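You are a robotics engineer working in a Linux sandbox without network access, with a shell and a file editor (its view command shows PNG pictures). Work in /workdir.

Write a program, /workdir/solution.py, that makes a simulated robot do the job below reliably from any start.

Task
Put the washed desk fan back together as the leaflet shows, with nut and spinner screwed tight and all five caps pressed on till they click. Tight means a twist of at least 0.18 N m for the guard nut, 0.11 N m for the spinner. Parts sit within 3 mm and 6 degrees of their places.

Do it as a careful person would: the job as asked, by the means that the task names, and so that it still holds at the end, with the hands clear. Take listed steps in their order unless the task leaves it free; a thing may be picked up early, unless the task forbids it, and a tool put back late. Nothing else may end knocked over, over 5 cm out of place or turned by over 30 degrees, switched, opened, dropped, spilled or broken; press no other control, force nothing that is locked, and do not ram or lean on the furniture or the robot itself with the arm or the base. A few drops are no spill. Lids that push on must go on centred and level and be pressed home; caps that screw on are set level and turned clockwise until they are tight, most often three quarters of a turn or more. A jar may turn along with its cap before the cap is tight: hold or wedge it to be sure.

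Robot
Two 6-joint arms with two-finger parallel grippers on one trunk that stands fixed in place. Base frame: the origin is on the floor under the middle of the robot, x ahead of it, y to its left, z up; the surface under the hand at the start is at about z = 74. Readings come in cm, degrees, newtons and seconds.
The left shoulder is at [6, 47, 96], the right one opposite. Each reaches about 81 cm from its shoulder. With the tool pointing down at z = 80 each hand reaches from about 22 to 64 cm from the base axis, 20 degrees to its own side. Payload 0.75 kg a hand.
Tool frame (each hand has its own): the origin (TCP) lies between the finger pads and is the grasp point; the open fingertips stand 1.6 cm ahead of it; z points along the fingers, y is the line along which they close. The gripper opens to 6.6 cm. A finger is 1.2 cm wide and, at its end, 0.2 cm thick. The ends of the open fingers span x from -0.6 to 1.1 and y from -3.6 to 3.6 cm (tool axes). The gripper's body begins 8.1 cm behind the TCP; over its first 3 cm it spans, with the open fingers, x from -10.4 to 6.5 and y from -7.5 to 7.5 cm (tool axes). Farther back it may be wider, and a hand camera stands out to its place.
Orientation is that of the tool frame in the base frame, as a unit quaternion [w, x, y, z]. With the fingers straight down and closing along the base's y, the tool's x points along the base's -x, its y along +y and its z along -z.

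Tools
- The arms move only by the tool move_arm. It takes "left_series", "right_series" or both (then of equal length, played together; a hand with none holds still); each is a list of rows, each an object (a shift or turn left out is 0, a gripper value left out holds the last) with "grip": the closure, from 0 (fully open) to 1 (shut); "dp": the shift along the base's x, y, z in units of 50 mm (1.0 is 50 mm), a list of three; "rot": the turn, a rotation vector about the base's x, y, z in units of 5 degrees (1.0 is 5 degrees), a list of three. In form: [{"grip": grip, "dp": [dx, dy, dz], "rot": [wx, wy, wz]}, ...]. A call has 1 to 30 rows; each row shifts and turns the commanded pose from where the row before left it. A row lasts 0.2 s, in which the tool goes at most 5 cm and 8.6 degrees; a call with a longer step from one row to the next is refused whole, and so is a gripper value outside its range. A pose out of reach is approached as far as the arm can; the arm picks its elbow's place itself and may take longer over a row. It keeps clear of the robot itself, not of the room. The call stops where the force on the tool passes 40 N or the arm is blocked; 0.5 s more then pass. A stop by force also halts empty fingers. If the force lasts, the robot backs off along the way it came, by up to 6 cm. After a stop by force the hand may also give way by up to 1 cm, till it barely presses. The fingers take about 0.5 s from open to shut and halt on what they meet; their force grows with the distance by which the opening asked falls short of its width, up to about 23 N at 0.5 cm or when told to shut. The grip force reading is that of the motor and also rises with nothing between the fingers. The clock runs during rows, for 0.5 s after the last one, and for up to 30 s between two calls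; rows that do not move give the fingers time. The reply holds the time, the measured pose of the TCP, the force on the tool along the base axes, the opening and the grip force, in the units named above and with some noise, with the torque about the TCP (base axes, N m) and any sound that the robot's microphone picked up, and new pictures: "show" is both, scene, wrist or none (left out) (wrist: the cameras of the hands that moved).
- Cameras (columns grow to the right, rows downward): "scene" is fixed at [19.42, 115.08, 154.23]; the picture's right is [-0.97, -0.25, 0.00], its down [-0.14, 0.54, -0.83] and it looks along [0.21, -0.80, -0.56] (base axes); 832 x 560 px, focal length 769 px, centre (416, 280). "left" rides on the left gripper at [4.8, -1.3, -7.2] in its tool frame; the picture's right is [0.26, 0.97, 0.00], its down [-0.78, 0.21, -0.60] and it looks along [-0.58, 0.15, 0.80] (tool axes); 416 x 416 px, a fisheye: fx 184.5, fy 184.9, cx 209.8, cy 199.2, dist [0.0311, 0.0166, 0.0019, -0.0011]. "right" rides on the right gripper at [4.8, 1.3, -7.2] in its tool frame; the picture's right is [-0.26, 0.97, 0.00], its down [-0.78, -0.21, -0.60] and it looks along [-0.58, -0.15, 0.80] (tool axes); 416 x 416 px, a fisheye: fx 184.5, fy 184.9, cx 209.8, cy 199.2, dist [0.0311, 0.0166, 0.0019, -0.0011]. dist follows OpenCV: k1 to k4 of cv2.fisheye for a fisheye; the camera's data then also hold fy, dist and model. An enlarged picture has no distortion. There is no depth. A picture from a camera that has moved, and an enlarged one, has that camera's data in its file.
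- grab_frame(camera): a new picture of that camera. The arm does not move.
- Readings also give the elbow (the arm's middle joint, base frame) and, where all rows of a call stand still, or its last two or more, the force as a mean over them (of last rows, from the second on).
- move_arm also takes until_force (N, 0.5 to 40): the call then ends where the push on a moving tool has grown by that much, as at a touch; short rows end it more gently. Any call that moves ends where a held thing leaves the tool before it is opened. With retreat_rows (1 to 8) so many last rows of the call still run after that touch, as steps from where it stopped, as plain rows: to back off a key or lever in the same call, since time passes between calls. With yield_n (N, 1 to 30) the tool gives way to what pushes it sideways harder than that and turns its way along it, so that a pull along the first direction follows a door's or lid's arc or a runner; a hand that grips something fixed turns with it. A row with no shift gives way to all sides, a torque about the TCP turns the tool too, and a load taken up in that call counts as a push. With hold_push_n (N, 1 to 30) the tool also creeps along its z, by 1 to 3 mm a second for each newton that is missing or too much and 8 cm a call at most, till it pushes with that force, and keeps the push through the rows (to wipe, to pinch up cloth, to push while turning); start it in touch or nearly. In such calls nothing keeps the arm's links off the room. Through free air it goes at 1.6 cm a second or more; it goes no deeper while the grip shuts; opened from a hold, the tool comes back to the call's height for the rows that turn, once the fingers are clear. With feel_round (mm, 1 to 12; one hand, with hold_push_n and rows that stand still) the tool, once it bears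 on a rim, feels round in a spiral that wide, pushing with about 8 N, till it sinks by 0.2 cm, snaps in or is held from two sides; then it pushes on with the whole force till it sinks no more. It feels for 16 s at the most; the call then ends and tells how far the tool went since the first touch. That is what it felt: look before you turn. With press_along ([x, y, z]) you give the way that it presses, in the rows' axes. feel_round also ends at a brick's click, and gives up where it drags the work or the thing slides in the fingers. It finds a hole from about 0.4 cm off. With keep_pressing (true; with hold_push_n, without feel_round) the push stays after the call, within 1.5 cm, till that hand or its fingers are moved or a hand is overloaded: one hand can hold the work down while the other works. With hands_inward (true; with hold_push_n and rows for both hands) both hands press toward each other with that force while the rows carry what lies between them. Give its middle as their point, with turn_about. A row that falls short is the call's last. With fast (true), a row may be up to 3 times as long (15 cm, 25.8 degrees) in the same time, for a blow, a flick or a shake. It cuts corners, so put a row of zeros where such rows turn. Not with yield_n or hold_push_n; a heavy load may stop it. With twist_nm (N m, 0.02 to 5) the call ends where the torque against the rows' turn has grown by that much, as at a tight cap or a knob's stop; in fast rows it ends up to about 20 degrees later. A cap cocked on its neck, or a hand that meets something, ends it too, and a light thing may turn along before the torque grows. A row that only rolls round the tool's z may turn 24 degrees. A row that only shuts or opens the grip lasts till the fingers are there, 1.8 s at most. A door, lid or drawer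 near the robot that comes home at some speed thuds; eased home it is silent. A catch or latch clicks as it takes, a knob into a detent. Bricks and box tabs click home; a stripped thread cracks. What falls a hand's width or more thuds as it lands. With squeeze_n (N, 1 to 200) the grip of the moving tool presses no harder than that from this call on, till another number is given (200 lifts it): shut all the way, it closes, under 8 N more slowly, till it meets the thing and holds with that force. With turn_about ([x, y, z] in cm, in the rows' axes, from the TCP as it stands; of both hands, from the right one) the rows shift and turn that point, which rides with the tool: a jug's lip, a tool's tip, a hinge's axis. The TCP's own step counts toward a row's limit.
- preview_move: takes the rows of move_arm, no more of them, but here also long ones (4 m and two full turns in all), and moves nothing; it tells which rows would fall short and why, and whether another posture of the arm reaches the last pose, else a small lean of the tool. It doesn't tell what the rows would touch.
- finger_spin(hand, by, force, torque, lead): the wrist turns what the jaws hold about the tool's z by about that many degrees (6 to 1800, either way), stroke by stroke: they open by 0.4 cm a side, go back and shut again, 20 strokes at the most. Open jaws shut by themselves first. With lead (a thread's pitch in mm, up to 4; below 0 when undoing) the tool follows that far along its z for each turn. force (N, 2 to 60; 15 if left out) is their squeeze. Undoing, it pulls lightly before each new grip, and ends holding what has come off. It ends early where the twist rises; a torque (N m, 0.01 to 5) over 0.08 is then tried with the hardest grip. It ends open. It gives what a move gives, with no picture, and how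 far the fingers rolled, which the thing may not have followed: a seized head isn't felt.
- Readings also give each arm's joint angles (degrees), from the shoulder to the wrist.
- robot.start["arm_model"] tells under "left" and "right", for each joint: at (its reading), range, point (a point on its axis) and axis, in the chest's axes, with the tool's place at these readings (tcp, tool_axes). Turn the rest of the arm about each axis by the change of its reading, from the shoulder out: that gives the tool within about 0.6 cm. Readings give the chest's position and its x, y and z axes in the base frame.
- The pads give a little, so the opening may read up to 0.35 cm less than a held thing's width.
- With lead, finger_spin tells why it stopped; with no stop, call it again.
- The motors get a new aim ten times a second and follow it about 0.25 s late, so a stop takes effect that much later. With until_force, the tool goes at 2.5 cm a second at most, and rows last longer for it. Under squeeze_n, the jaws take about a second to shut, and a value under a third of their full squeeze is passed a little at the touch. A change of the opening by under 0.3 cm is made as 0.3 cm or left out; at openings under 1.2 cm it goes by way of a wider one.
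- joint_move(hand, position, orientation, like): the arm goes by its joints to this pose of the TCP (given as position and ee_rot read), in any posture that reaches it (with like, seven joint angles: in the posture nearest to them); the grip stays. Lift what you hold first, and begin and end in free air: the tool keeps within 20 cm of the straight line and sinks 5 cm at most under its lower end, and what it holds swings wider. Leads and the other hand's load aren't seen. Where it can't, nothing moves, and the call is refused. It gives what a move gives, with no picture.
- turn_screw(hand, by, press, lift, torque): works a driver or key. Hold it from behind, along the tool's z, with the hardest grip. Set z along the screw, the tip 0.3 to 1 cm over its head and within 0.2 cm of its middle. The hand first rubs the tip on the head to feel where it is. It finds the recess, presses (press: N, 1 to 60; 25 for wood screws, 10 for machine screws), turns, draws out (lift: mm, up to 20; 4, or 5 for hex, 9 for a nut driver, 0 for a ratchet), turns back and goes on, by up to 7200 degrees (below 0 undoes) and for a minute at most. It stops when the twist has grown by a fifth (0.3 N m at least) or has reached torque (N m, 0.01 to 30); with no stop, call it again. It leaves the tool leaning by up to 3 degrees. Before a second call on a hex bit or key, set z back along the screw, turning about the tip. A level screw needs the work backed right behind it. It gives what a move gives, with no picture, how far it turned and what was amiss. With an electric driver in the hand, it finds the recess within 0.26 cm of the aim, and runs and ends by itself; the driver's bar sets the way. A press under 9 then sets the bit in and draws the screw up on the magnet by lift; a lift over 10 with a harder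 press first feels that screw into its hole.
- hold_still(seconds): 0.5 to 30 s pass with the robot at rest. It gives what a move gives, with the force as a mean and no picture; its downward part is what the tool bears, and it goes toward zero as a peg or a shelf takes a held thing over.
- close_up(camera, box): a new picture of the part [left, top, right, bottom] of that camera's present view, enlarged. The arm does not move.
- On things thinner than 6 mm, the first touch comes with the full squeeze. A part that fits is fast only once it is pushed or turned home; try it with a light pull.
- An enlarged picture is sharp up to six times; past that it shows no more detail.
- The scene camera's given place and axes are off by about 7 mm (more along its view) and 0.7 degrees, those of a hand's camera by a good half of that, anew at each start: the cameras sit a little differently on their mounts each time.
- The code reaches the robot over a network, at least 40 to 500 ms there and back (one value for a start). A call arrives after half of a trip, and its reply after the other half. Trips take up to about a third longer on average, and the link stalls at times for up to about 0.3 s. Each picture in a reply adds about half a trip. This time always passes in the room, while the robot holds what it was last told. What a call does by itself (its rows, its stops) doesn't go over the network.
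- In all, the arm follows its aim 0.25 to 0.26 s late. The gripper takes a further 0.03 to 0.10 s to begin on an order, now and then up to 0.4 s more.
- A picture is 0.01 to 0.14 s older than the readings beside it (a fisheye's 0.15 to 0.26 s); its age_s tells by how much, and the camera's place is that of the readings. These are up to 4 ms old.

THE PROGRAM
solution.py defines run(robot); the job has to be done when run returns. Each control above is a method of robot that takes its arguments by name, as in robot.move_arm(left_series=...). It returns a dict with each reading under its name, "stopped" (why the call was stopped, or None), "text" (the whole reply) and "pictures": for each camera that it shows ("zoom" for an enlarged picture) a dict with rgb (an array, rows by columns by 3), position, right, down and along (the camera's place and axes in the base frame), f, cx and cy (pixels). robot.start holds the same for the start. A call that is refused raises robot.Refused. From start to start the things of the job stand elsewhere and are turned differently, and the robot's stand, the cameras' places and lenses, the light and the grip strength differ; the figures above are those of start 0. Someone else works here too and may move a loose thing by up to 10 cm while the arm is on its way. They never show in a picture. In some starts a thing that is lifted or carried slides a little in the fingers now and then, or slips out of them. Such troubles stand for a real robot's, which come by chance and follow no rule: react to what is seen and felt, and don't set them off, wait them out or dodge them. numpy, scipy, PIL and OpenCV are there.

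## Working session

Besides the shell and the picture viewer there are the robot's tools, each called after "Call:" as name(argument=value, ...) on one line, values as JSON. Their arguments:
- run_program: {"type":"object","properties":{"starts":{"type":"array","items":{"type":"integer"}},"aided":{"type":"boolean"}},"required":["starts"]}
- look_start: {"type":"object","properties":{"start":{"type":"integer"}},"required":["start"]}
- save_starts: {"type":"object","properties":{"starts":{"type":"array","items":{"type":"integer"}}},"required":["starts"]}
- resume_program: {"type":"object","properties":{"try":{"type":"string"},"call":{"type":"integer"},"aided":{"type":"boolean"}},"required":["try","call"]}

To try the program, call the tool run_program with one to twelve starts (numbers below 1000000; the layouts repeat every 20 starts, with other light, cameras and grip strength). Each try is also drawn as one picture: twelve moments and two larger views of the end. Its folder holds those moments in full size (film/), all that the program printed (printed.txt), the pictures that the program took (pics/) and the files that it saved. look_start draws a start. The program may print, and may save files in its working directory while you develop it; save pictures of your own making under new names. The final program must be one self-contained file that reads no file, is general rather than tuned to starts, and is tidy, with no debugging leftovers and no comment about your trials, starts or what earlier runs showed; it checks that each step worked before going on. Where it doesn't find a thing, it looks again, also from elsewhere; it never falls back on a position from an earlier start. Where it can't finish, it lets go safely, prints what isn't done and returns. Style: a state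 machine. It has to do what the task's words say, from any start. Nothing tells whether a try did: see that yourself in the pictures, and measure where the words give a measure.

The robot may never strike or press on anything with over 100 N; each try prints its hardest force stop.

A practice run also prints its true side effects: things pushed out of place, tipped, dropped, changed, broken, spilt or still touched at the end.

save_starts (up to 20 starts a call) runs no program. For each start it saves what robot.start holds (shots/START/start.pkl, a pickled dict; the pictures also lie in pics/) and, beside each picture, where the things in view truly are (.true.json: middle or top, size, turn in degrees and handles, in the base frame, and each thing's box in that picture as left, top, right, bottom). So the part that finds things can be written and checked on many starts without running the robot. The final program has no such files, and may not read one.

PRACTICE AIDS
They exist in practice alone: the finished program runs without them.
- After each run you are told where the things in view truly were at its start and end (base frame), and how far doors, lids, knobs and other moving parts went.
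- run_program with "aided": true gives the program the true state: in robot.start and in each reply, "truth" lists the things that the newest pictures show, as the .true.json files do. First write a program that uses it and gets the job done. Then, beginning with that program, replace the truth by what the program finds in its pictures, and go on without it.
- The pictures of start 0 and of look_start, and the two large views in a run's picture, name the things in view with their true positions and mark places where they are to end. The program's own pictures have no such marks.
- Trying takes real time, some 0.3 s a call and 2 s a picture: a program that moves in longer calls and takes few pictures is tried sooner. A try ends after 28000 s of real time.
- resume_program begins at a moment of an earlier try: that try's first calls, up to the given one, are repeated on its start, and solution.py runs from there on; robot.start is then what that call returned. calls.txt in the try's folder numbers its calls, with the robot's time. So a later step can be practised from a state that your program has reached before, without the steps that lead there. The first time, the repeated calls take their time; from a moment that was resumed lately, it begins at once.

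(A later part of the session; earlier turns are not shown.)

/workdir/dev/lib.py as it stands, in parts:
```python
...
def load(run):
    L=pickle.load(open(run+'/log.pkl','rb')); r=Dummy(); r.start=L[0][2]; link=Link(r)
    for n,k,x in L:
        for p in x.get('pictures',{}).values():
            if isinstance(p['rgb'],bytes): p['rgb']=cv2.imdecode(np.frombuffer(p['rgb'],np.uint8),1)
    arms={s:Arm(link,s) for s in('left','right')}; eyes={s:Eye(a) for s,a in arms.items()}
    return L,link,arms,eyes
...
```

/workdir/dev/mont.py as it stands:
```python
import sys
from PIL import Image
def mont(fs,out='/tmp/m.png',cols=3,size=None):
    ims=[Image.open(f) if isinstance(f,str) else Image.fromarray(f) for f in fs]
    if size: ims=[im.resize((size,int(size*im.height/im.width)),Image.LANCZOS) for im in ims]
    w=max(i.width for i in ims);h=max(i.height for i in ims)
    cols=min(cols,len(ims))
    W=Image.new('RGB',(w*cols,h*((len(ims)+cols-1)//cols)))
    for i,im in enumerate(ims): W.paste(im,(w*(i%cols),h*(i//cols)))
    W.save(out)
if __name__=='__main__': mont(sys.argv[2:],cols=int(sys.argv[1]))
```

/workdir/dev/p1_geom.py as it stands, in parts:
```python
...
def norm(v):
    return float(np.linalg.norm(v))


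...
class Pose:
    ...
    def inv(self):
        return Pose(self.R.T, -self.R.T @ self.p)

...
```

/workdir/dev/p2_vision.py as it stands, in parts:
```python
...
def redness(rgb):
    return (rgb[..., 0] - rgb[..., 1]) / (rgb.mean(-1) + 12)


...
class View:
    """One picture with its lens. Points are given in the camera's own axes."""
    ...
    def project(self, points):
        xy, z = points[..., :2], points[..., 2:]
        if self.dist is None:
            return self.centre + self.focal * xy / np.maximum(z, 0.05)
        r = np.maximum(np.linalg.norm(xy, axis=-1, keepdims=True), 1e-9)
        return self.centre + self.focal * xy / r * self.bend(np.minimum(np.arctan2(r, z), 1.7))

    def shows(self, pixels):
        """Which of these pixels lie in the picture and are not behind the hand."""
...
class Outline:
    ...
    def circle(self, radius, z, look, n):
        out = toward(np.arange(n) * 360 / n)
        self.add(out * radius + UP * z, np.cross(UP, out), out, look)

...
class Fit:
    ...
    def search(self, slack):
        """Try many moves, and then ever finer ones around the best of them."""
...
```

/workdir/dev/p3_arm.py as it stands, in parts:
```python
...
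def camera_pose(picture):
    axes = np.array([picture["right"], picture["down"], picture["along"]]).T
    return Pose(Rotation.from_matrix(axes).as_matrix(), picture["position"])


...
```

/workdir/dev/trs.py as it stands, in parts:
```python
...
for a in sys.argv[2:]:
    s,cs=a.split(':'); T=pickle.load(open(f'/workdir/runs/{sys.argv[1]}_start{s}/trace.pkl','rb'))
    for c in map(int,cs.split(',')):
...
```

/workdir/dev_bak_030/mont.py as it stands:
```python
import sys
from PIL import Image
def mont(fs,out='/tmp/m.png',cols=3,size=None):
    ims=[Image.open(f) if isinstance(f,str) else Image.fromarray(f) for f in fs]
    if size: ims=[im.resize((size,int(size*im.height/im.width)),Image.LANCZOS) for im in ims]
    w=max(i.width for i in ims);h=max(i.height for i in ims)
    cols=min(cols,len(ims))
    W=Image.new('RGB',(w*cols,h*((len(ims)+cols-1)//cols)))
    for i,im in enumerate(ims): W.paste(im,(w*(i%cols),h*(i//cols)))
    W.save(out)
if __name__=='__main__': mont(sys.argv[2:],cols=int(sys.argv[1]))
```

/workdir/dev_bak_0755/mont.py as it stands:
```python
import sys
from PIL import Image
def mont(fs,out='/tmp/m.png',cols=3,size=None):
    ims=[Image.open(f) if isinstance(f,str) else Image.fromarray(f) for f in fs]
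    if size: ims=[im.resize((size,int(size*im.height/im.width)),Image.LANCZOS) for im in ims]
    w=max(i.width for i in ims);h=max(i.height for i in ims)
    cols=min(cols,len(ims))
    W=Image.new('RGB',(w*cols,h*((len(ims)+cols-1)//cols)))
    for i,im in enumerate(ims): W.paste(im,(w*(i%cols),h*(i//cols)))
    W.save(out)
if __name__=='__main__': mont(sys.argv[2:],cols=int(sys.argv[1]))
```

Call:
run_program(starts=[112,113,114,115,116,117,118,119,120,121,122,123])

```text
start 112: the program ran to its end; ended at 1590 s after 893 calls; force stops 0; side effects: none; picture: runs/031_start112/film.png
truly, at the start (base frame, cm): fan motor middle [43.4, 0.0, 82.0], turned -83.0 degrees; rear guard middle [49.5, 25.5, 76.9], turned -88.0 degrees; fan rotor middle [32.3, 30.9, 75.8], turned -88.0 degrees; front guard middle [51.6, -24.5, 76.7], turned -94.0 degrees; guard nut middle [34.7, 18.6, 75.1], turned -88.0 degrees; spinner middle [38.1, -17.0, 75.2], turned -94.0 degrees; centre cap middle [31.6, -17.5, 75.1], turned -94.0 degrees; locking cap middle [37.5, -24.9, 75.1], turned -94.0 degrees; locking cap middle [37.1, -30.9, 75.1], turned -94.0 degrees; locking cap middle [31.5, -24.5, 75.1], turned -94.0 degrees; locking cap middle [31.1, -30.5, 75.1], turned -94.0 degrees; rotor tray middle [41.9, 27.8, 74.7], turned -88.0 degrees; guard tray middle [44.0, -25.9, 74.7], turned -94.0 degrees
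truly, at the end (base frame, cm): fan motor middle [31.9, -2.1, 82.0], turned -177.0 degrees; rear guard middle [31.9, -2.2, 86.5], turned -177.0 degrees; fan rotor middle [31.3, -2.0, 87.5], turned 160.0 degrees; front guard middle [32.0, -2.2, 89.9], turned -87.0 degrees; guard nut middle [31.9, -2.1, 85.0], turned 137.0 degrees; spinner middle [31.9, -2.1, 89.7], turned -158.0 degrees; centre cap middle [32.0, -2.2, 92.0], turned -174.0 degrees; locking cap middle [39.2, -8.8, 88.8], turned -80.0 degrees; locking cap middle [24.7, 4.4, 88.8], turned -23.0 degrees; locking cap middle [38.5, 5.1, 88.8], turned 27.0 degrees; locking cap middle [25.4, -9.4, 88.9], turned -36.0 degrees; rotor tray middle [41.9, 27.8, 74.7], turned -88.0 degrees; guard tray middle [44.0, -25.9, 74.7], turned -94.0 degrees; steel wool box middle [44.0, -74.0, 76.0], turned -93.0 degrees; polish tin middle [35.0, -75.0, 75.6], turned -90.0 degrees; orange cloth middle [66.3, -57.0, 76.6], its own corners [[73.7, -60.7, 74.3], [65.4, -52.3, 74.3], [56.6, -51.5, 74.3], [66.2, -69.4, 74.3]], 28% lying open
The fan is together.

start 113: the program ran to its end; ended at 1683 s after 959 calls; force stops 0; side effects: none; picture: runs/031_start113/film.png
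truly, at the start (base frame, cm): fan motor middle [54.0, 0.2, 82.0], turned -72.0 degrees; rear guard middle [61.2, 23.3, 76.9], turned -93.0 degrees; fan rotor middle [44.5, 30.0, 75.8], turned -93.0 degrees; front guard middle [62.3, -22.9, 76.7], turned -90.0 degrees; guard nut middle [45.9, 17.5, 75.1], turned -93.0 degrees; spinner middle [48.2, -16.5, 75.2], turned -90.0 degrees; centre cap middle [41.7, -17.6, 75.1], turned -90.0 degrees; locking cap middle [48.3, -24.5, 75.1], turned -90.0 degrees; locking cap middle [48.3, -30.5, 75.1], turned -90.0 degrees; locking cap middle [42.3, -24.5, 75.1], turned -90.0 degrees; locking cap middle [42.3, -30.5, 75.1], turned -90.0 degrees; guard tray middle [54.8, -24.9, 74.7], turned -90.0 degrees; rotor tray middle [53.9, 26.2, 74.7], turned -93.0 degrees
truly, at the end (base frame, cm): fan motor middle [38.5, -3.6, 82.0], turned -91.0 degrees; rear guard middle [38.6, -3.6, 86.5], turned 179.0 degrees; fan rotor middle [38.5, -3.0, 87.5], turned 99.0 degrees; front guard middle [38.6, -3.6, 89.9], turned -91.0 degrees; guard nut middle [38.5, -3.6, 85.0], turned 105.0 degrees; spinner middle [38.5, -3.6, 89.7], turned -146.0 degrees; centre cap middle [38.6, -3.6, 92.0], turned -151.0 degrees; locking cap middle [45.6, 3.2, 88.8], turned 10.0 degrees; locking cap middle [45.4, -10.7, 88.8], turned -52.0 degrees; locking cap middle [31.8, 3.4, 88.8], turned -28.0 degrees; locking cap middle [31.5, -10.4, 88.8], turned -59.0 degrees; rotor tray middle [53.9, 26.2, 74.7], turned -93.0 degrees; guard tray middle [54.8, -25.0, 74.7], turned -89.0 degrees; polish tin middle [45.0, -75.0, 75.6], turned -90.0 degrees; steel wool box middle [54.0, -74.0, 76.0], turned -93.0 degrees
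Trouble: the right arm stopped in row 9 (right hand): the held thing left the tool; the commanded pose is now the measured one.
The fan is together.

start 114: the program ran to its end; ended at 2159 s after 999 calls; force stops 0; side effects: none; picture: runs/031_start114/film.png
truly, at the start (base frame, cm): fan motor middle [47.9, 9.6, 82.0], turned -97.0 degrees; rear guard middle [57.0, 34.1, 76.9], turned -87.0 degrees; fan rotor middle [39.8, 39.1, 75.8], turned -87.0 degrees; front guard middle [55.2, -13.2, 76.7], turned -93.0 degrees; guard nut middle [42.3, 26.9, 75.1], turned -87.0 degrees; spinner middle [41.6, -5.9, 75.2], turned -93.0 degrees; centre cap middle [35.1, -6.5, 75.1], turned -93.0 degrees; locking cap middle [41.2, -13.9, 75.1], turned -93.0 degrees; locking cap middle [40.8, -19.9, 75.1], turned -93.0 degrees; locking cap middle [35.2, -13.5, 75.1], turned -93.0 degrees; locking cap middle [34.8, -19.5, 75.1], turned -93.0 degrees; guard tray middle [47.6, -14.8, 74.7], turned -93.0 degrees; rotor tray middle [49.4, 36.2, 74.7], turned -87.0 degrees
truly, at the end (base frame, cm): fan motor middle [35.3, 8.0, 82.0], turned -146.0 degrees; rear guard middle [35.2, 7.9, 86.5], turned -146.0 degrees; fan rotor middle [34.9, 7.5, 87.5], turned -133.0 degrees; front guard middle [35.3, 7.8, 89.9], turned -56.0 degrees; guard nut middle [35.3, 8.0, 85.0], turned -156.0 degrees; spinner middle [35.3, 8.0, 89.7], turned -112.0 degrees; centre cap middle [35.3, 7.8, 92.0], turned -161.0 degrees; locking cap middle [37.2, 17.5, 88.8], turned 9.0 degrees; locking cap middle [33.3, -1.7, 88.8], turned -72.0 degrees; locking cap middle [25.6, 9.8, 88.8], turned -166.0 degrees; locking cap middle [44.9, 6.0, 88.8], turned 66.0 degrees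; polish tin middle [40.0, -65.0, 75.6], turned -90.0 degrees; rotor tray middle [49.4, 36.2, 74.7], turned -87.0 degrees; steel wool box middle [49.0, -64.0, 76.0], turned -93.0 degrees; soap box middle [58.0, -64.0, 75.7], turned -86.0 degrees; orange cloth middle [71.3, -47.0, 76.6], its own corners [[78.7, -50.7, 74.3], [70.4, -42.3, 74.3], [61.6, -41.5, 74.3], [71.2, -59.4, 74.3]], 28% lying open
truly, parts that move: brown carton left bottom flap turns from 90 (shut) to 0 (open) degrees: 0 at the start, 0 to 0 on the way, 0 at the end
Trouble: the rear guard is not where it was.
The fan is together.

start 115: the program ran to its end; ended at 1944 s after 917 calls; force stops 0; side effects: none; picture: runs/031_start115/film.png
truly, at the start (base frame, cm): fan motor middle [43.8, 0.6, 82.0], turned -81.0 degrees; rear guard middle [49.6, 22.1, 76.9], turned -90.0 degrees; fan rotor middle [32.6, 28.1, 75.8], turned -90.0 degrees; front guard middle [49.2, -21.9, 76.7], turned -91.0 degrees; guard nut middle [34.5, 15.7, 75.1], turned -90.0 degrees; spinner middle [35.3, -15.2, 75.2], turned -91.0 degrees; centre cap middle [28.8, -16.1, 75.1], turned -91.0 degrees; locking cap middle [35.2, -23.2, 75.1], turned -91.0 degrees; locking cap middle [35.1, -29.2, 75.1], turned -91.0 degrees; locking cap middle [29.2, -23.1, 75.1], turned -91.0 degrees; locking cap middle [29.1, -29.1, 75.1], turned -91.0 degrees; rotor tray middle [42.1, 24.7, 74.7], turned -90.0 degrees; guard tray middle [41.7, -23.8, 74.7], turned -91.0 degrees
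truly, at the end (base frame, cm): fan motor middle [30.2, -1.2, 82.0], turned 134.0 degrees; rear guard middle [30.2, -1.3, 86.5], turned 134.0 degrees; fan rotor middle [29.7, -0.8, 87.5], turned 145.0 degrees; front guard middle [30.2, -1.3, 89.9], turned -46.0 degrees; guard nut middle [30.2, -1.2, 85.0], turned 101.0 degrees; spinner middle [30.2, -1.2, 89.7], turned 170.0 degrees; centre cap middle [30.2, -1.3, 92.0], turned -173.0 degrees; locking cap middle [30.3, 8.5, 88.9], turned 50.0 degrees; locking cap middle [30.0, -11.1, 88.8], turned -80.0 degrees; locking cap middle [40.0, -1.5, 88.8], turned 0.0 degrees; rotor tray middle [42.1, 24.7, 74.7], turned -90.0 degrees; guard tray middle [41.7, -23.8, 74.7], turned -91.0 degrees; steel wool box middle [44.0, -74.0, 76.0], turned -93.0 degrees; polish tin middle [35.0, -75.0, 75.6], turned -90.0 degrees; orange cloth middle [66.3, -57.0, 76.6], its own corners [[73.7, -60.7, 74.3], [65.4, -52.2, 74.3], [56.6, -51.5, 74.3], [66.2, -69.4, 74.3]], 28% lying open; soap box middle [53.0, -74.0, 75.7], turned -86.0 degrees
The fan is together.

start 116: the program ran to its end; ended at 1902 s after 1088 calls; force stops 0; side effects: none; picture: runs/031_start116/film.png
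truly, at the start (base frame, cm): fan motor middle [52.5, 10.8, 82.0], turned -104.0 degrees; rear guard middle [62.5, 34.4, 76.9], turned -91.0 degrees; fan rotor middle [45.6, 40.5, 75.8], turned -91.0 degrees; front guard middle [59.6, -15.7, 76.7], turned -89.0 degrees; guard nut middle [47.4, 28.1, 75.1], turned -91.0 degrees; spinner middle [45.5, -9.5, 75.2], turned -89.0 degrees; centre cap middle [39.0, -10.6, 75.1], turned -89.0 degrees; locking cap middle [45.6, -17.5, 75.1], turned -89.0 degrees; locking cap middle [45.8, -23.5, 75.1], turned -89.0 degrees; locking cap middle [39.6, -17.6, 75.1], turned -89.0 degrees; locking cap middle [39.8, -23.6, 75.1], turned -89.0 degrees; guard tray middle [52.2, -17.9, 74.7], turned -89.0 degrees; rotor tray middle [55.1, 37.0, 74.7], turned -91.0 degrees
truly, at the end (base frame, cm): fan motor middle [39.6, 5.8, 82.0], turned -165.0 degrees; rear guard middle [39.6, 5.7, 86.5], turned -164.0 degrees; fan rotor middle [39.0, 5.6, 87.5], turned -170.0 degrees; front guard middle [39.7, 5.6, 89.9], turned -74.0 degrees; guard nut middle [39.6, 5.8, 85.0], turned -174.0 degrees; spinner middle [39.6, 5.8, 89.7], turned -126.0 degrees; centre cap middle [39.7, 5.6, 92.0], turned -170.0 degrees; locking cap middle [44.4, 14.3, 88.8], turned -13.0 degrees; locking cap middle [48.2, 1.0, 88.8], turned 35.0 degrees; locking cap middle [31.1, 10.5, 88.8], turned 28.0 degrees; locking cap middle [34.9, -2.8, 88.8], turned -81.0 degrees; polish tin middle [45.0, -65.0, 75.6], turned -90.0 degrees; rotor tray middle [55.1, 37.0, 74.7], turned -91.0 degrees; steel wool box middle [54.0, -64.0, 76.0], turned -93.0 degrees; soap box middle [63.0, -64.0, 75.7], turned -86.0 degrees; guard tray middle [52.2, -17.9, 74.7], turned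 -89.0 degrees
truly, parts that move: brown carton left bottom flap turns from 90 (shut) to 0 (open) degrees: 0 at the start, 0 to 0 on the way, 0 at the end
Trouble: the left arm stopped in row 7 (left hand): the held thing left the tool; the commanded pose is now the measured one.
Trouble: the rear guard is not where it was.
The fan is together.

start 117: the program ran to its end; ended at 1843 s after 882 calls; force stops 0; side effects: none; picture: runs/031_start117/film.png
truly, at the start (base frame, cm): fan motor middle [44.7, -10.0, 82.0], turned -112.0 degrees; rear guard middle [50.8, 14.7, 76.9], turned -90.0 degrees; fan rotor middle [33.8, 20.4, 75.8], turned -90.0 degrees; front guard middle [50.7, -34.3, 76.7], turned -94.0 degrees; guard nut middle [35.9, 8.1, 75.1], turned -90.0 degrees; spinner middle [37.2, -26.9, 75.2], turned -94.0 degrees; centre cap middle [30.7, -27.5, 75.1], turned -94.0 degrees; locking cap middle [36.7, -34.9, 75.1], turned -94.0 degrees; locking cap middle [36.3, -40.9, 75.1], turned -94.0 degrees; locking cap middle [30.7, -34.5, 75.1], turned -94.0 degrees; locking cap middle [30.3, -40.5, 75.1], turned -94.0 degrees; rotor tray middle [43.3, 17.2, 74.7], turned -90.0 degrees; guard tray middle [43.1, -35.8, 74.7], turned -94.0 degrees
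truly, at the end (base frame, cm): fan motor middle [31.4, -4.6, 82.0], turned -177.0 degrees; rear guard middle [31.5, -4.6, 86.5], turned -177.0 degrees; fan rotor middle [30.8, -4.6, 87.5], turned 178.0 degrees; front guard middle [31.4, -4.6, 89.9], turned -87.0 degrees; guard nut middle [31.4, -4.6, 85.0], turned -143.0 degrees; spinner middle [31.4, -4.6, 89.7], turned -94.0 degrees; centre cap middle [31.4, -4.6, 92.0], turned -103.0 degrees; locking cap middle [38.8, -11.1, 88.8], turned -64.0 degrees; locking cap middle [24.1, 1.9, 88.8], turned -24.0 degrees; locking cap middle [38.0, 2.8, 88.8], turned 42.0 degrees; locking cap middle [25.0, -11.9, 88.8], turned -122.0 degrees; guard tray middle [43.1, -35.8, 74.7], turned -94.0 degrees; rotor tray middle [43.3, 17.1, 74.7], turned -90.0 degrees; orange cloth middle [66.3, -67.0, 76.6], its own corners [[73.7, -70.7, 74.3], [65.4, -62.3, 74.3], [56.6, -61.5, 74.3], [66.2, -79.4, 74.3]], 28% lying open
The fan is together.

start 118: the program ran to its end; ended at 1910 s after 1060 calls; force stops 0; side effects: none; picture: runs/031_start118/film.png
truly, at the start (base frame, cm): fan motor middle [48.1, 6.0, 82.0], turned -78.0 degrees; rear guard middle [58.1, 28.9, 76.9], turned -90.0 degrees; fan rotor middle [41.1, 34.8, 75.8], turned -90.0 degrees; front guard middle [55.6, -17.0, 76.7], turned -85.0 degrees; guard nut middle [43.1, 22.5, 75.1], turned -90.0 degrees; spinner middle [41.0, -11.8, 75.2], turned -85.0 degrees; centre cap middle [34.7, -13.4, 75.1], turned -85.0 degrees; locking cap middle [41.8, -19.8, 75.1], turned -85.0 degrees; locking cap middle [42.3, -25.8, 75.1], turned -85.0 degrees; locking cap middle [35.8, -20.3, 75.1], turned -85.0 degrees; locking cap middle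 [36.3, -26.3, 75.1], turned -85.0 degrees; guard tray middle [48.3, -19.7, 74.7], turned -85.0 degrees; rotor tray middle [50.6, 31.4, 74.7], turned -90.0 degrees
truly, at the end (base frame, cm): fan motor middle [36.1, 1.8, 82.0], turned 162.0 degrees; rear guard middle [36.2, 1.8, 86.5], turned 163.0 degrees; fan rotor middle [35.5, 1.8, 87.5], turned 176.0 degrees; front guard middle [36.2, 1.8, 89.9], turned -17.0 degrees; guard nut middle [36.1, 1.8, 85.0], turned 136.0 degrees; spinner middle [36.1, 1.8, 89.7], turned -122.0 degrees; centre cap middle [36.2, 1.8, 92.0], turned -121.0 degrees; locking cap middle [40.8, -6.9, 88.8], turned -58.0 degrees; locking cap middle [44.8, 6.4, 88.8], turned -2.0 degrees; locking cap middle [27.5, -2.8, 88.8], turned -57.0 degrees; locking cap middle [31.5, 10.4, 88.8], turned 81.0 degrees; rotor tray middle [50.6, 31.4, 74.7], turned -90.0 degrees; polish tin middle [40.0, -70.0, 75.6], turned -90.0 degrees; steel wool box middle [49.0, -69.0, 76.0], turned -93.0 degrees; soap box middle [58.0, -69.0, 75.7], turned -86.0 degrees; guard tray middle [48.3, -19.7, 74.7], turned -85.0 degrees
Trouble: the locking cap is not where it was.
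The fan is together.

start 119: the program ran to its end; ended at 1557 s after 898 calls; force stops 0; side effects: none; picture: runs/031_start119/film.png
truly, at the start (base frame, cm): fan motor middle [44.1, -4.7, 82.0], turned -84.0 degrees; rear guard middle [51.7, 16.8, 76.9], turned -90.0 degrees; fan rotor middle [34.6, 22.6, 75.8], turned -90.0 degrees; front guard middle [51.9, -28.2, 76.7], turned -91.0 degrees; guard nut middle [36.7, 10.3, 75.1], turned -90.0 degrees; spinner middle [38.0, -21.4, 75.2], turned -91.0 degrees; centre cap middle [31.5, -22.3, 75.1], turned -91.0 degrees; locking cap middle [37.9, -29.4, 75.1], turned -91.0 degrees; locking cap middle [37.7, -35.4, 75.1], turned -91.0 degrees; locking cap middle [31.9, -29.3, 75.1], turned -91.0 degrees; locking cap middle [31.7, -35.3, 75.1], turned -91.0 degrees; guard tray middle [44.3, -30.1, 74.7], turned -91.0 degrees; rotor tray middle [44.1, 19.3, 74.7], turned -90.0 degrees; orange cloth middle [66.3, -62.0, 76.6], its own corners [[73.7, -65.7, 74.3], [65.4, -57.3, 74.3], [56.6, -56.5, 74.3], [66.2, -74.4, 74.3]], 28% lying open
truly, at the end (base frame, cm): fan motor middle [32.6, -4.3, 82.0], turned -50.0 degrees; rear guard middle [32.7, -4.4, 86.5], turned -141.0 degrees; fan rotor middle [32.0, -4.6, 87.5], turned -158.0 degrees; front guard middle [32.6, -4.3, 89.9], turned -51.0 degrees; guard nut middle [32.6, -4.3, 85.0], turned -117.0 degrees; spinner middle [32.6, -4.3, 89.7], turned -85.0 degrees; centre cap middle [32.6, -4.3, 92.0], turned -62.0 degrees; locking cap middle [33.7, 5.4, 88.8], turned 47.0 degrees; locking cap middle [22.9, -3.4, 88.8], turned -73.0 degrees; locking cap middle [31.7, -14.1, 88.8], turned -59.0 degrees; locking cap middle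 [42.4, -5.3, 88.8], turned -21.0 degrees; guard tray middle [44.3, -30.1, 74.7], turned -91.0 degrees; rotor tray middle [44.1, 19.3, 74.7], turned -90.0 degrees; orange cloth middle [66.3, -62.0, 76.6], its own corners [[73.7, -65.7, 74.3], [65.4, -57.3, 74.3], [56.6, -56.5, 74.3], [66.2, -74.4, 74.3]], 28% lying open; steel wool box middle [44.0, -79.0, 76.0], turned -93.0 degrees; polish tin middle [35.0, -80.0, 75.6], turned -90.0 degrees
The fan is together.

start 120: the program ran to its end; ended at 1957 s after 1100 calls; force stops 0; side effects: none; picture: runs/031_start120/film.png
truly, at the start (base frame, cm): fan motor middle [48.1, 12.4, 82.0], turned -92.0 degrees; rear guard middle [57.5, 32.5, 76.9], turned -90.0 degrees; fan rotor middle [40.5, 38.3, 75.8], turned -90.0 degrees; front guard middle [55.7, -14.2, 76.7], turned -82.0 degrees; guard nut middle [42.5, 26.0, 75.1], turned -90.0 degrees; spinner middle [41.0, -9.6, 75.2], turned -82.0 degrees; centre cap middle [34.7, -11.5, 75.1], turned -82.0 degrees; locking cap middle [42.0, -17.5, 75.1], turned -82.0 degrees; locking cap middle [42.8, -23.5, 75.1], turned -82.0 degrees; locking cap middle [36.1, -18.3, 75.1], turned -82.0 degrees; locking cap middle [36.9, -24.3, 75.1], turned -82.0 degrees; guard tray middle [48.5, -17.2, 74.7], turned -82.0 degrees; rotor tray middle [50.0, 35.0, 74.7], turned -90.0 degrees
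truly, at the end (base frame, cm): fan motor middle [38.4, 4.4, 82.0], turned 137.0 degrees; rear guard middle [38.3, 4.3, 86.5], turned 137.0 degrees; fan rotor middle [37.8, 4.0, 87.5], turned -150.0 degrees; front guard middle [38.3, 4.3, 89.9], turned -43.0 degrees; guard nut middle [38.4, 4.4, 85.0], turned 93.0 degrees; spinner middle [38.4, 4.4, 89.7], turned -120.0 degrees; centre cap middle [38.3, 4.3, 92.0], turned -165.0 degrees; locking cap middle [48.1, 4.7, 88.9], turned 48.0 degrees; locking cap middle [28.5, 4.0, 88.8], turned -104.0 degrees; locking cap middle [38.0, 14.1, 88.8], turned 66.0 degrees; polish tin middle [40.0, -65.0, 75.6], turned -90.0 degrees; rotor tray middle [50.0, 35.0, 74.7], turned -90.0 degrees; steel wool box middle [49.0, -64.0, 76.0], turned -93.0 degrees; soap box middle [58.0, -64.0, 75.7], turned -86.0 degrees; guard tray middle [48.5, -17.2, 74.7], turned -82.0 degrees; orange cloth middle [71.3, -47.0, 76.6], its own corners [[78.7, -50.7, 74.3], [70.4, -42.3, 74.3], [61.6, -41.5, 74.3], [71.2, -59.4, 74.3]], 28% lying open
Trouble: the guard nut is not where it was.
Trouble: the left arm fell short.
Trouble: the right arm stopped in row 8 (right hand): the held thing left the tool; the commanded pose is now the measured one.
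The fan is together.

start 121: the program ran to its end; ended at 1663 s after 1040 calls; force stops 0; side effects: none; picture: runs/031_start121/film.png
truly, at the start (base frame, cm): fan motor middle [48.7, 4.8, 82.0], turned -97.0 degrees; rear guard middle [55.2, 28.8, 76.9], turned -89.0 degrees; fan rotor middle [38.1, 34.2, 75.8], turned -89.0 degrees; front guard middle [57.3, -19.8, 76.7], turned -92.0 degrees; guard nut middle [40.3, 21.9, 75.1], turned -89.0 degrees; spinner middle [43.6, -12.7, 75.2], turned -92.0 degrees; centre cap middle [37.1, -13.5, 75.1], turned -92.0 degrees; locking cap middle [43.3, -20.7, 75.1], turned -92.0 degrees; locking cap middle [43.0, -26.7, 75.1], turned -92.0 degrees; locking cap middle [37.3, -20.5, 75.1], turned -92.0 degrees; locking cap middle [37.0, -26.5, 75.1], turned -92.0 degrees; rotor tray middle [47.6, 31.1, 74.7], turned -89.0 degrees; guard tray middle [49.7, -21.5, 74.7], turned -92.0 degrees
truly, at the end (base frame, cm): fan motor middle [36.4, 1.7, 82.0], turned 157.0 degrees; rear guard middle [36.5, 1.7, 86.5], turned 160.0 degrees; fan rotor middle [35.8, 1.7, 87.5], turned 175.0 degrees; front guard middle [36.4, 1.7, 89.9], turned -20.0 degrees; guard nut middle [36.4, 1.7, 85.0], turned 138.0 degrees; spinner middle [36.4, 1.7, 89.7], turned -125.0 degrees; centre cap middle [36.4, 1.7, 92.0], turned -172.0 degrees; locking cap middle [40.6, -7.2, 88.8], turned -64.0 degrees; locking cap middle [45.4, 5.8, 88.8], turned -8.0 degrees; locking cap middle [27.6, -2.4, 88.8], turned -69.0 degrees; rotor tray middle [47.6, 31.1, 74.7], turned -89.0 degrees; polish tin middle [40.0, -70.0, 75.6], turned -90.0 degrees; steel wool box middle [49.0, -69.0, 76.0], turned -93.0 degrees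; guard tray middle [49.7, -21.5, 74.7], turned -92.0 degrees; soap box middle [58.0, -69.0, 75.7], turned -86.0 degrees; orange cloth middle [71.3, -52.0, 76.6], its own corners [[78.7, -55.7, 74.3], [70.4, -47.3, 74.3], [61.6, -46.5, 74.3], [71.2, -64.4, 74.3]], 28% lying open
The fan is together.

start 122: the program ran to its end; ended at 1734 s after 982 calls; force stops 0; side effects: none; picture: runs/031_start122/film.png
truly, at the start (base frame, cm): fan motor middle [54.9, -3.3, 82.0], turned -86.0 degrees; rear guard middle [59.4, 18.9, 76.9], turned -91.0 degrees; fan rotor middle [42.5, 25.0, 75.8], turned -91.0 degrees; front guard middle [62.4, -29.8, 76.7], turned -88.0 degrees; guard nut middle [44.3, 12.6, 75.1], turned -91.0 degrees; spinner middle [48.1, -23.8, 75.2], turned -88.0 degrees; centre cap middle [41.7, -25.1, 75.1], turned -88.0 degrees; locking cap middle [48.5, -31.8, 75.1], turned -88.0 degrees; locking cap middle [48.7, -37.8, 75.1], turned -88.0 degrees; locking cap middle [42.5, -32.1, 75.1], turned -88.0 degrees; locking cap middle [42.7, -38.1, 75.1], turned -88.0 degrees; rotor tray middle [51.9, 21.5, 74.7], turned -91.0 degrees; guard tray middle [55.0, -32.1, 74.7], turned -88.0 degrees
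truly, at the end (base frame, cm): fan motor middle [38.6, -5.3, 82.0], turned -148.0 degrees; rear guard middle [38.6, -5.2, 86.5], turned 123.0 degrees; fan rotor middle [38.5, -4.6, 87.5], turned 99.0 degrees; front guard middle [38.6, -5.3, 89.9], turned -57.0 degrees; guard nut middle [38.6, -5.3, 85.0], turned 164.0 degrees; spinner middle [38.6, -5.3, 89.7], turned -104.0 degrees; centre cap middle [38.6, -5.3, 92.0], turned -51.0 degrees; locking cap middle [29.1, -3.1, 88.8], turned -68.0 degrees; locking cap middle [36.5, -14.8, 88.8], turned -63.0 degrees; locking cap middle [48.2, -7.3, 88.8], turned 2.0 degrees; guard tray middle [55.0, -32.1, 74.7], turned -88.0 degrees; rotor tray middle [51.9, 21.5, 74.7], turned -91.0 degrees; polish tin middle [45.0, -80.0, 75.6], turned -90.0 degrees; steel wool box middle [54.0, -79.0, 76.0], turned -93.0 degrees
The fan is together.

start 123: the program ran to its end; ended at 1830 s after 979 calls; force stops 0; side effects: none; picture: runs/031_start123/film.png
truly, at the start (base frame, cm): fan motor middle [48.4, 4.6, 82.0], turned -85.0 degrees; rear guard middle [55.9, 29.3, 76.9], turned -97.0 degrees; fan rotor middle [39.8, 37.2, 75.8], turned -97.0 degrees; front guard middle [56.7, -20.5, 76.7], turned -92.0 degrees; guard nut middle [40.2, 24.7, 75.1], turned -97.0 degrees; spinner middle [42.9, -13.6, 75.2], turned -92.0 degrees; centre cap middle [36.4, -14.4, 75.1], turned -92.0 degrees; locking cap middle [42.7, -21.6, 75.1], turned -92.0 degrees; locking cap middle [42.5, -27.6, 75.1], turned -92.0 degrees; locking cap middle [36.7, -21.4, 75.1], turned -92.0 degrees; locking cap middle [36.5, -27.4, 75.1], turned -92.0 degrees; rotor tray middle [48.8, 32.7, 74.7], turned -97.0 degrees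; guard tray middle [49.1, -22.3, 74.7], turned -92.0 degrees
truly, at the end (base frame, cm): fan motor middle [34.6, -0.6, 82.0], turned 58.0 degrees; rear guard middle [34.6, -0.7, 86.5], turned 58.0 degrees; fan rotor middle [34.2, -0.2, 87.5], turned 139.0 degrees; front guard middle [34.5, -0.7, 89.9], turned -32.0 degrees; guard nut middle [34.6, -0.6, 85.0], turned -3.0 degrees; spinner middle [34.6, -0.6, 89.7], turned -141.0 degrees; centre cap middle [34.5, -0.7, 92.0], turned -140.0 degrees; locking cap middle [44.1, 1.6, 88.8], turned 15.0 degrees; locking cap middle [36.8, -10.2, 88.8], turned -54.0 degrees; locking cap middle [25.0, -2.9, 88.8], turned -80.0 degrees; rotor tray middle [48.8, 32.7, 74.7], turned -97.0 degrees; polish tin middle [40.0, -70.0, 75.6], turned -90.0 degrees; steel wool box middle [49.0, -69.0, 76.0], turned -93.0 degrees; guard tray middle [49.1, -22.3, 74.7], turned -91.0 degrees; orange cloth middle [71.3, -52.0, 76.6], its own corners [[78.7, -55.7, 74.3], [70.4, -47.3, 74.3], [61.6, -46.5, 74.3], [71.2, -64.4, 74.3]], 28% lying open
The fan is together.
```

```bash
cd /workdir/runs/031_start123; ls; ls film; ls pics | wc -l; ls pics | tail -12; tail -22 calls.txt | cut -c1-260
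```

```text
calls.txt
film
film.png
pics
printed.txt
solution.py
00_0s.png
01_62s.png
02_121s.png
03_230s.png
04_326s.png
05_454s.png
06_628s.png
07_862s.png
08_1115s.png
09_1374s.png
10_1607s.png
11_1830s.png
518
979_zoom.json
979_zoom.png
985_right.json
985_right.png
986_zoom.json
986_zoom.png
991_zoom.json
991_zoom.png
997_zoom.json
997_zoom.png
998_right.json
998_right.png
958 1795.0 s move_arm
959 1796.2 s hold_still
960 1796.5 s close_up
961 1799.2 s move_arm
962 1800.4 s hold_still
963 1800.7 s close_up
964 1802.2 s move_arm
965 1804.8 s move_arm
966 1806.0 s hold_still
967 1806.3 s close_up
968 1808.0 s move_arm
969 1810.2 s move_arm
970 1811.7 s move_arm
971 1813.3 s move_arm
972 1814.9 s move_arm
973 1816.4 s move_arm
974 1818.2 s move_arm
975 1820.4 s move_arm
976 1821.9 s move_arm
977 1823.2 s hold_still
978 1823.5 s close_up
979 1830.2 s move_arm
```

```bash
cd /workdir/dev; cat > endv.py <<'E'
import sys,glob,cv2,re,numpy as np
from mont import mont
ims=[]
for run in sorted(glob.glob(f'/workdir/runs/{sys.argv[1]}_*')):
    fs=sorted(glob.glob(run+'/pics/*_right.png'),key=lambda f:int(re.search(r'/(\d+)_right',f).group(1)))
    im=cv2.imread(fs[-2])[...,::-1].copy(); im=cv2.resize(im,(624,624),interpolation=cv2.INTER_CUBIC)
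    cv2.putText(im,run.split('start')[1],(5,30),0,1,(255,255,0),2); ims.append(im)
mont(ims,cols=4,size=480)
E
python3 endv.py 031
```

```text
(no output)
```

View /tmp/m.png

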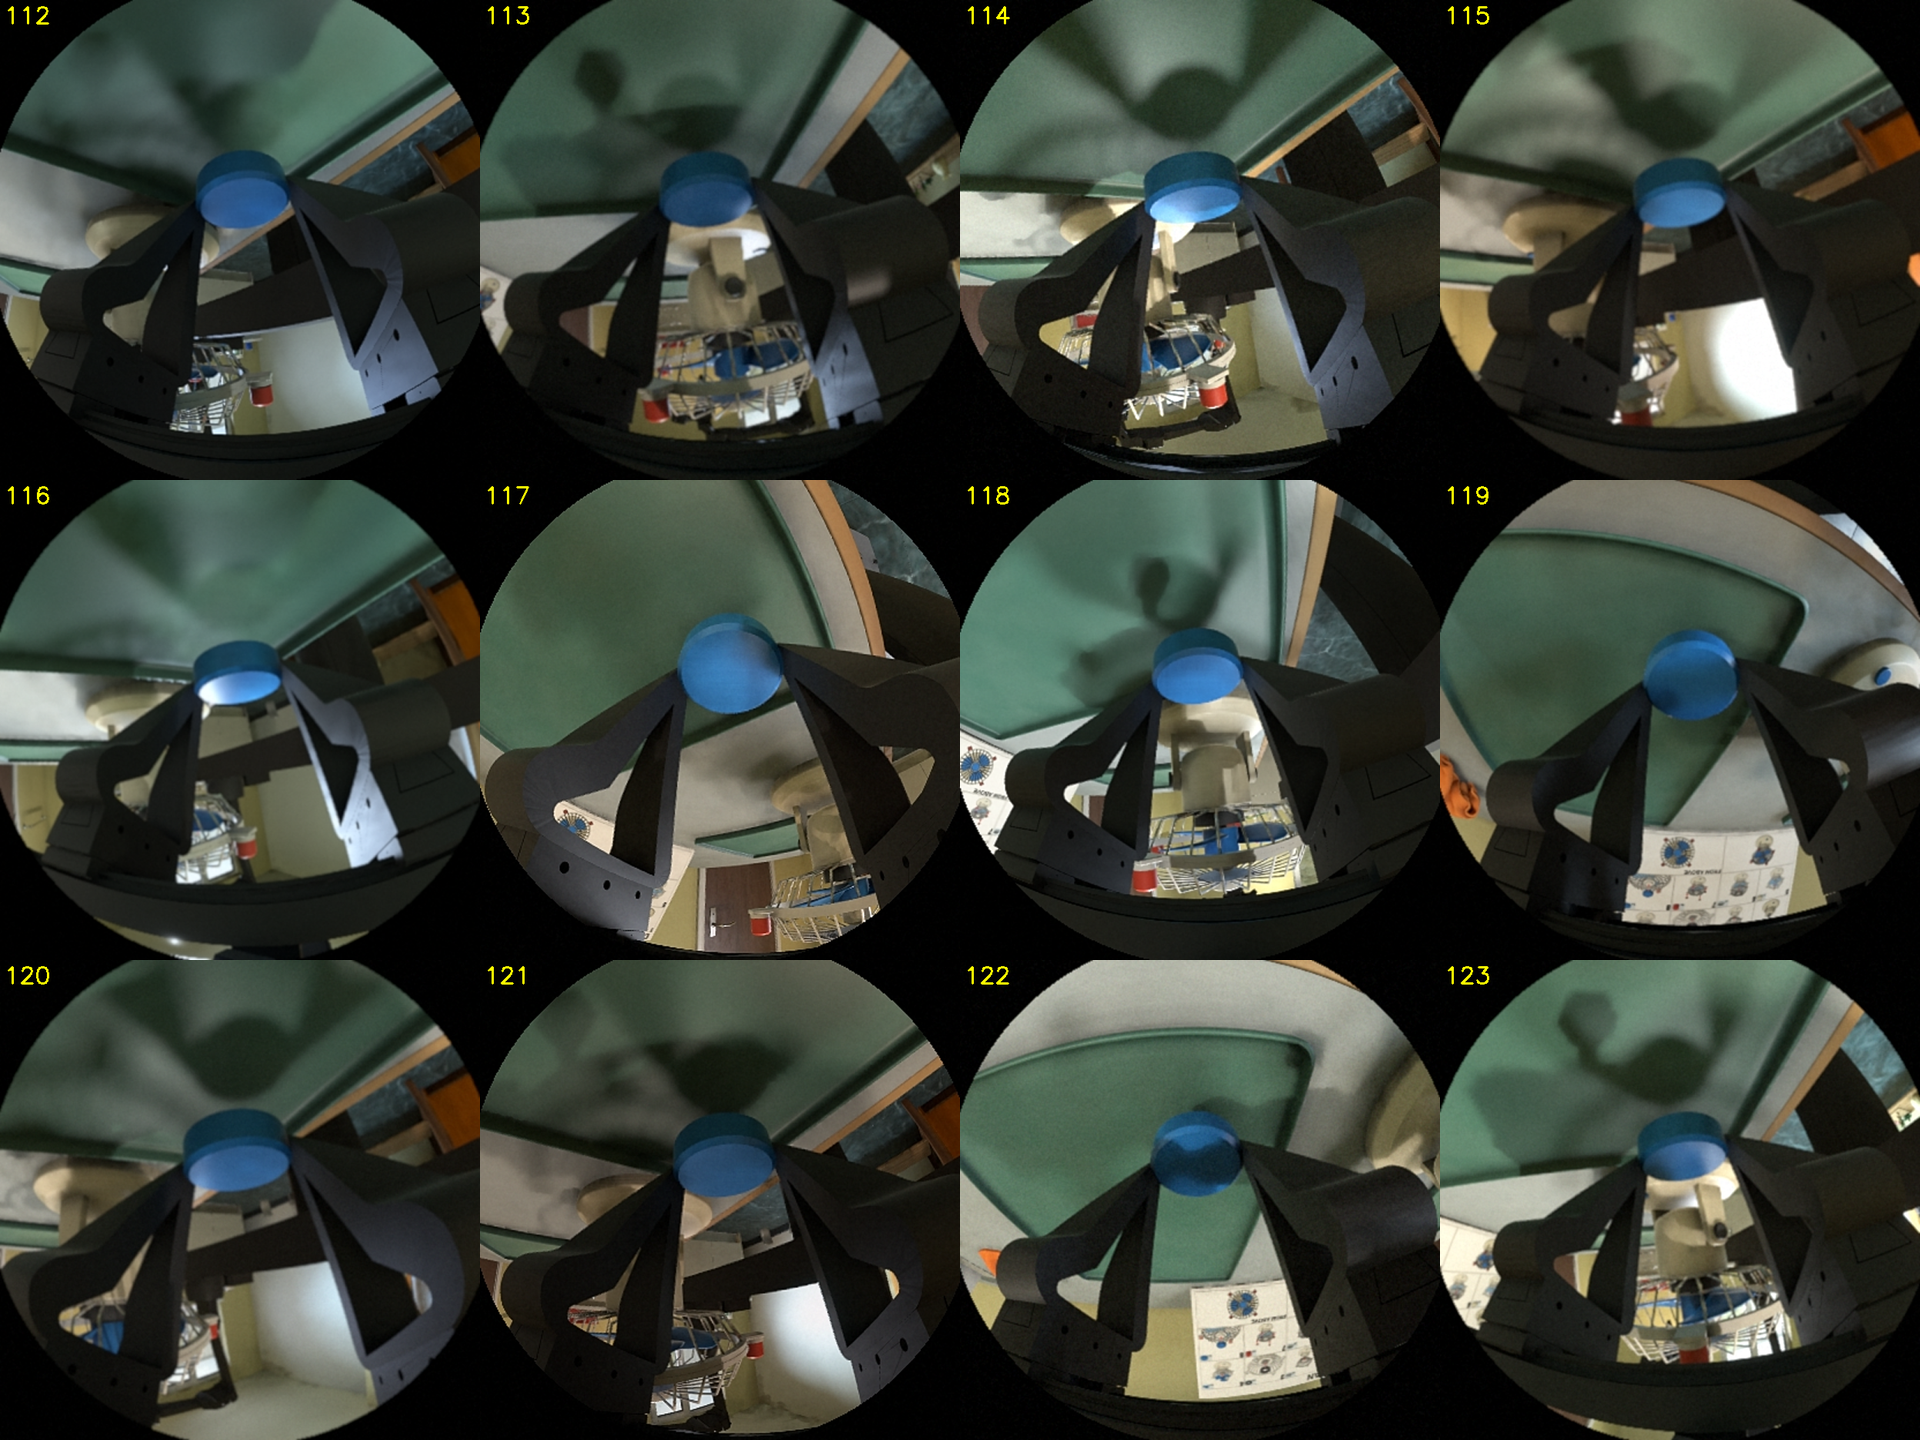

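```bash
cd /workdir/dev; cat > endv.py <<'E'
import sys,glob,cv2,re,numpy as np
from mont import mont
top=[];bot=[]
for s in sys.argv[2:]:
    run=f'/workdir/runs/{sys.argv[1]}_start{s}'
    im=cv2.imread(sorted(glob.glob(run+'/film/*'))[-1])[...,::-1].copy(); f=im.astype(np.float32)
    blue=cv2.blur(np.float32((f[...,2]-f[...,0]>50)&(f[...,2]>1.5*f[...,0])),(61,41)); blue[:,:260]=0
    y,x=np.unravel_index(blue.argmax(),blue.shape); c=cv2.resize(im[max(y-85,0):y+85,x-85:x+85],(510,510),interpolation=cv2.INTER_CUBIC)
    cv2.putText(c,s,(5,30),0,1,(255,255,0),2); top.append(c)
    fs=sorted(glob.glob(run+'/pics/*_right.png'),key=lambda f:int(re.search(r'/(\d+)_right',f).group(1)))
    bot.append(cv2.resize(cv2.imread(fs[-1])[...,::-1],(510,510),interpolation=cv2.INTER_CUBIC))
mont(top+bot,cols=len(top),size=380)
E
python3 endv.py 031 115 120 121 122 123
```

```text
(no output)
```

View /tmp/m.png

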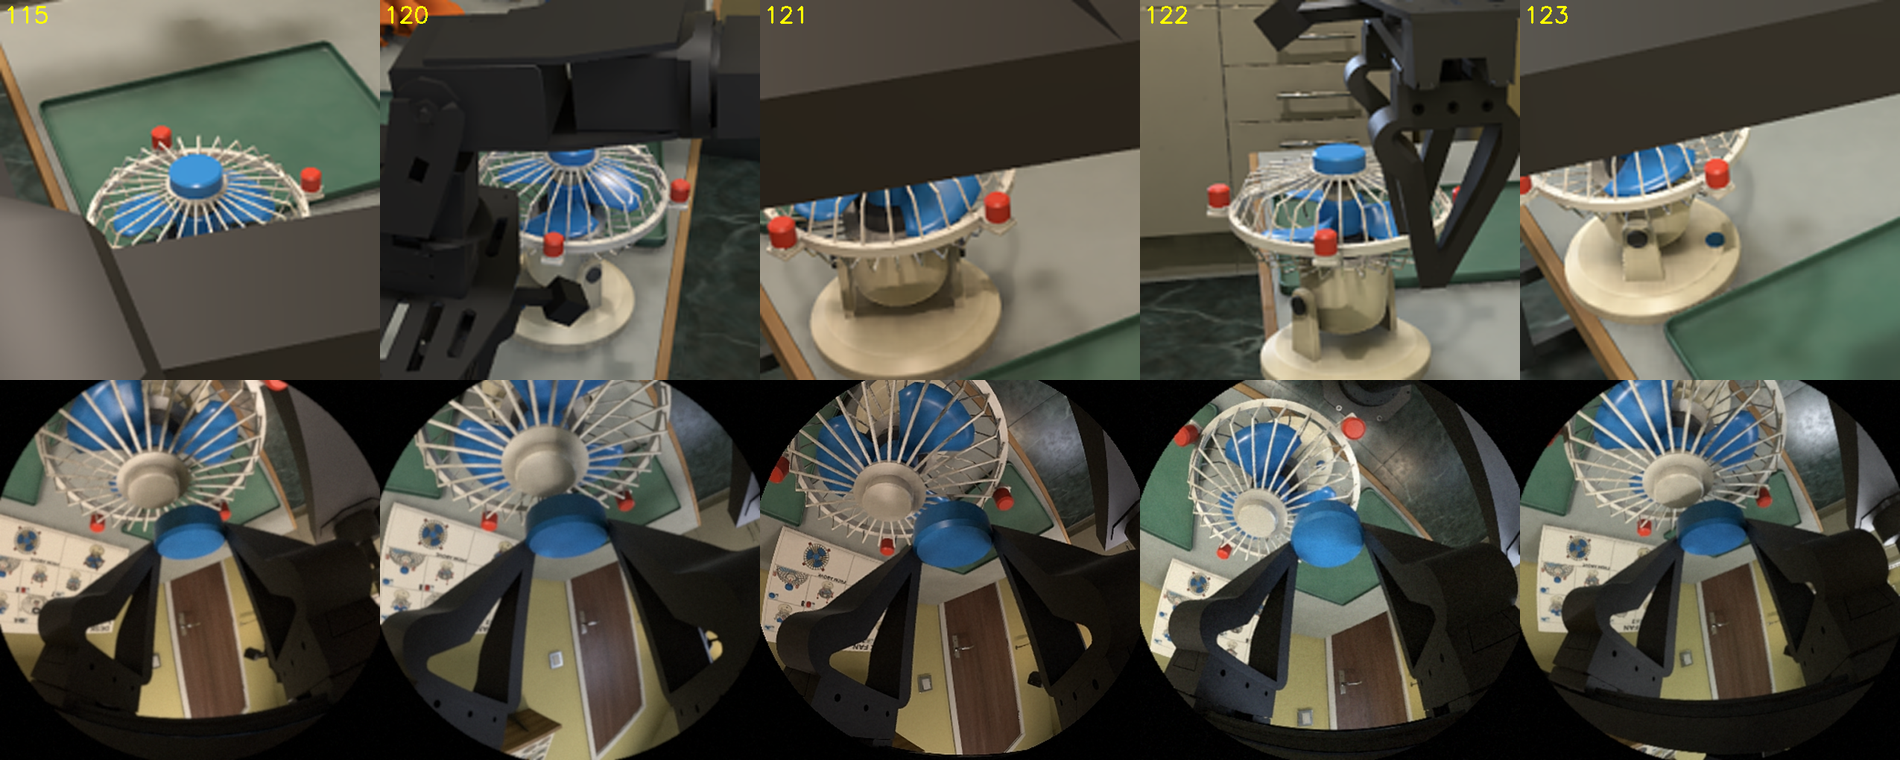

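```bash
cd /workdir/dev; cat > hid.py <<'E'
exec(open('lib.py').read())
import json,re
cols=[]
for a in sys.argv[2:]:
    s,xy=a.split(':'); P=np.array([*map(float,xy.split(',')),88.8]); run=f'/workdir/runs/{sys.argv[1]}_start{s}'; ims=[]
    for f in sorted(glob.glob(run+'/pics/*.json'),key=lambda f:-int(re.search(r'/(\d+)_\w+.json',f).group(1))):
        j=json.load(open(f)); j=j.get('camera',j) if isinstance(j.get('camera'),dict) else j; j['rgb']=cv2.imread(f[:-4]+'png')[...,::-1].copy(); v=View(j); c=camera_pose(j).inv()(P[None]); u=v.project(c)
        if c[0,2]>0 and v.shows(u)[0]:
            x,y=map(int,u[0]); r=int(1.6*v.focal[0]/norm(c)); w=v.rgb[max(y-r,0):y+r,max(x-r,0):x+r]
            if (redness(w)>.7).mean()>.06:
                im=j['rgb']; cv2.circle(im,(x,y),int(1.5*r),(0,255,0),1); cv2.putText(im,s+' '+os.path.basename(f)[:-5],(5,22),0,.7,(255,255,0),2); ims.append(im)
        if len(ims)==2: break
    cols.append(ims)
mont([c[i] for i in range(2) for c in cols],cols=len(cols),size=360)
E
python3 hid.py 031 115:20.4,-1.1 120:38.6,-5.5 121:32.3,10.6 122:40.7,4.2 123:32.2,8.8; for s in 115 120 121 122 123; do ls ../runs/031_start$s/pics | sort -n | tail -1; done
```

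```text
974_zoom.png
1158_zoom.png
1096_zoom.png
1038_zoom.png
1036_zoom.png
```

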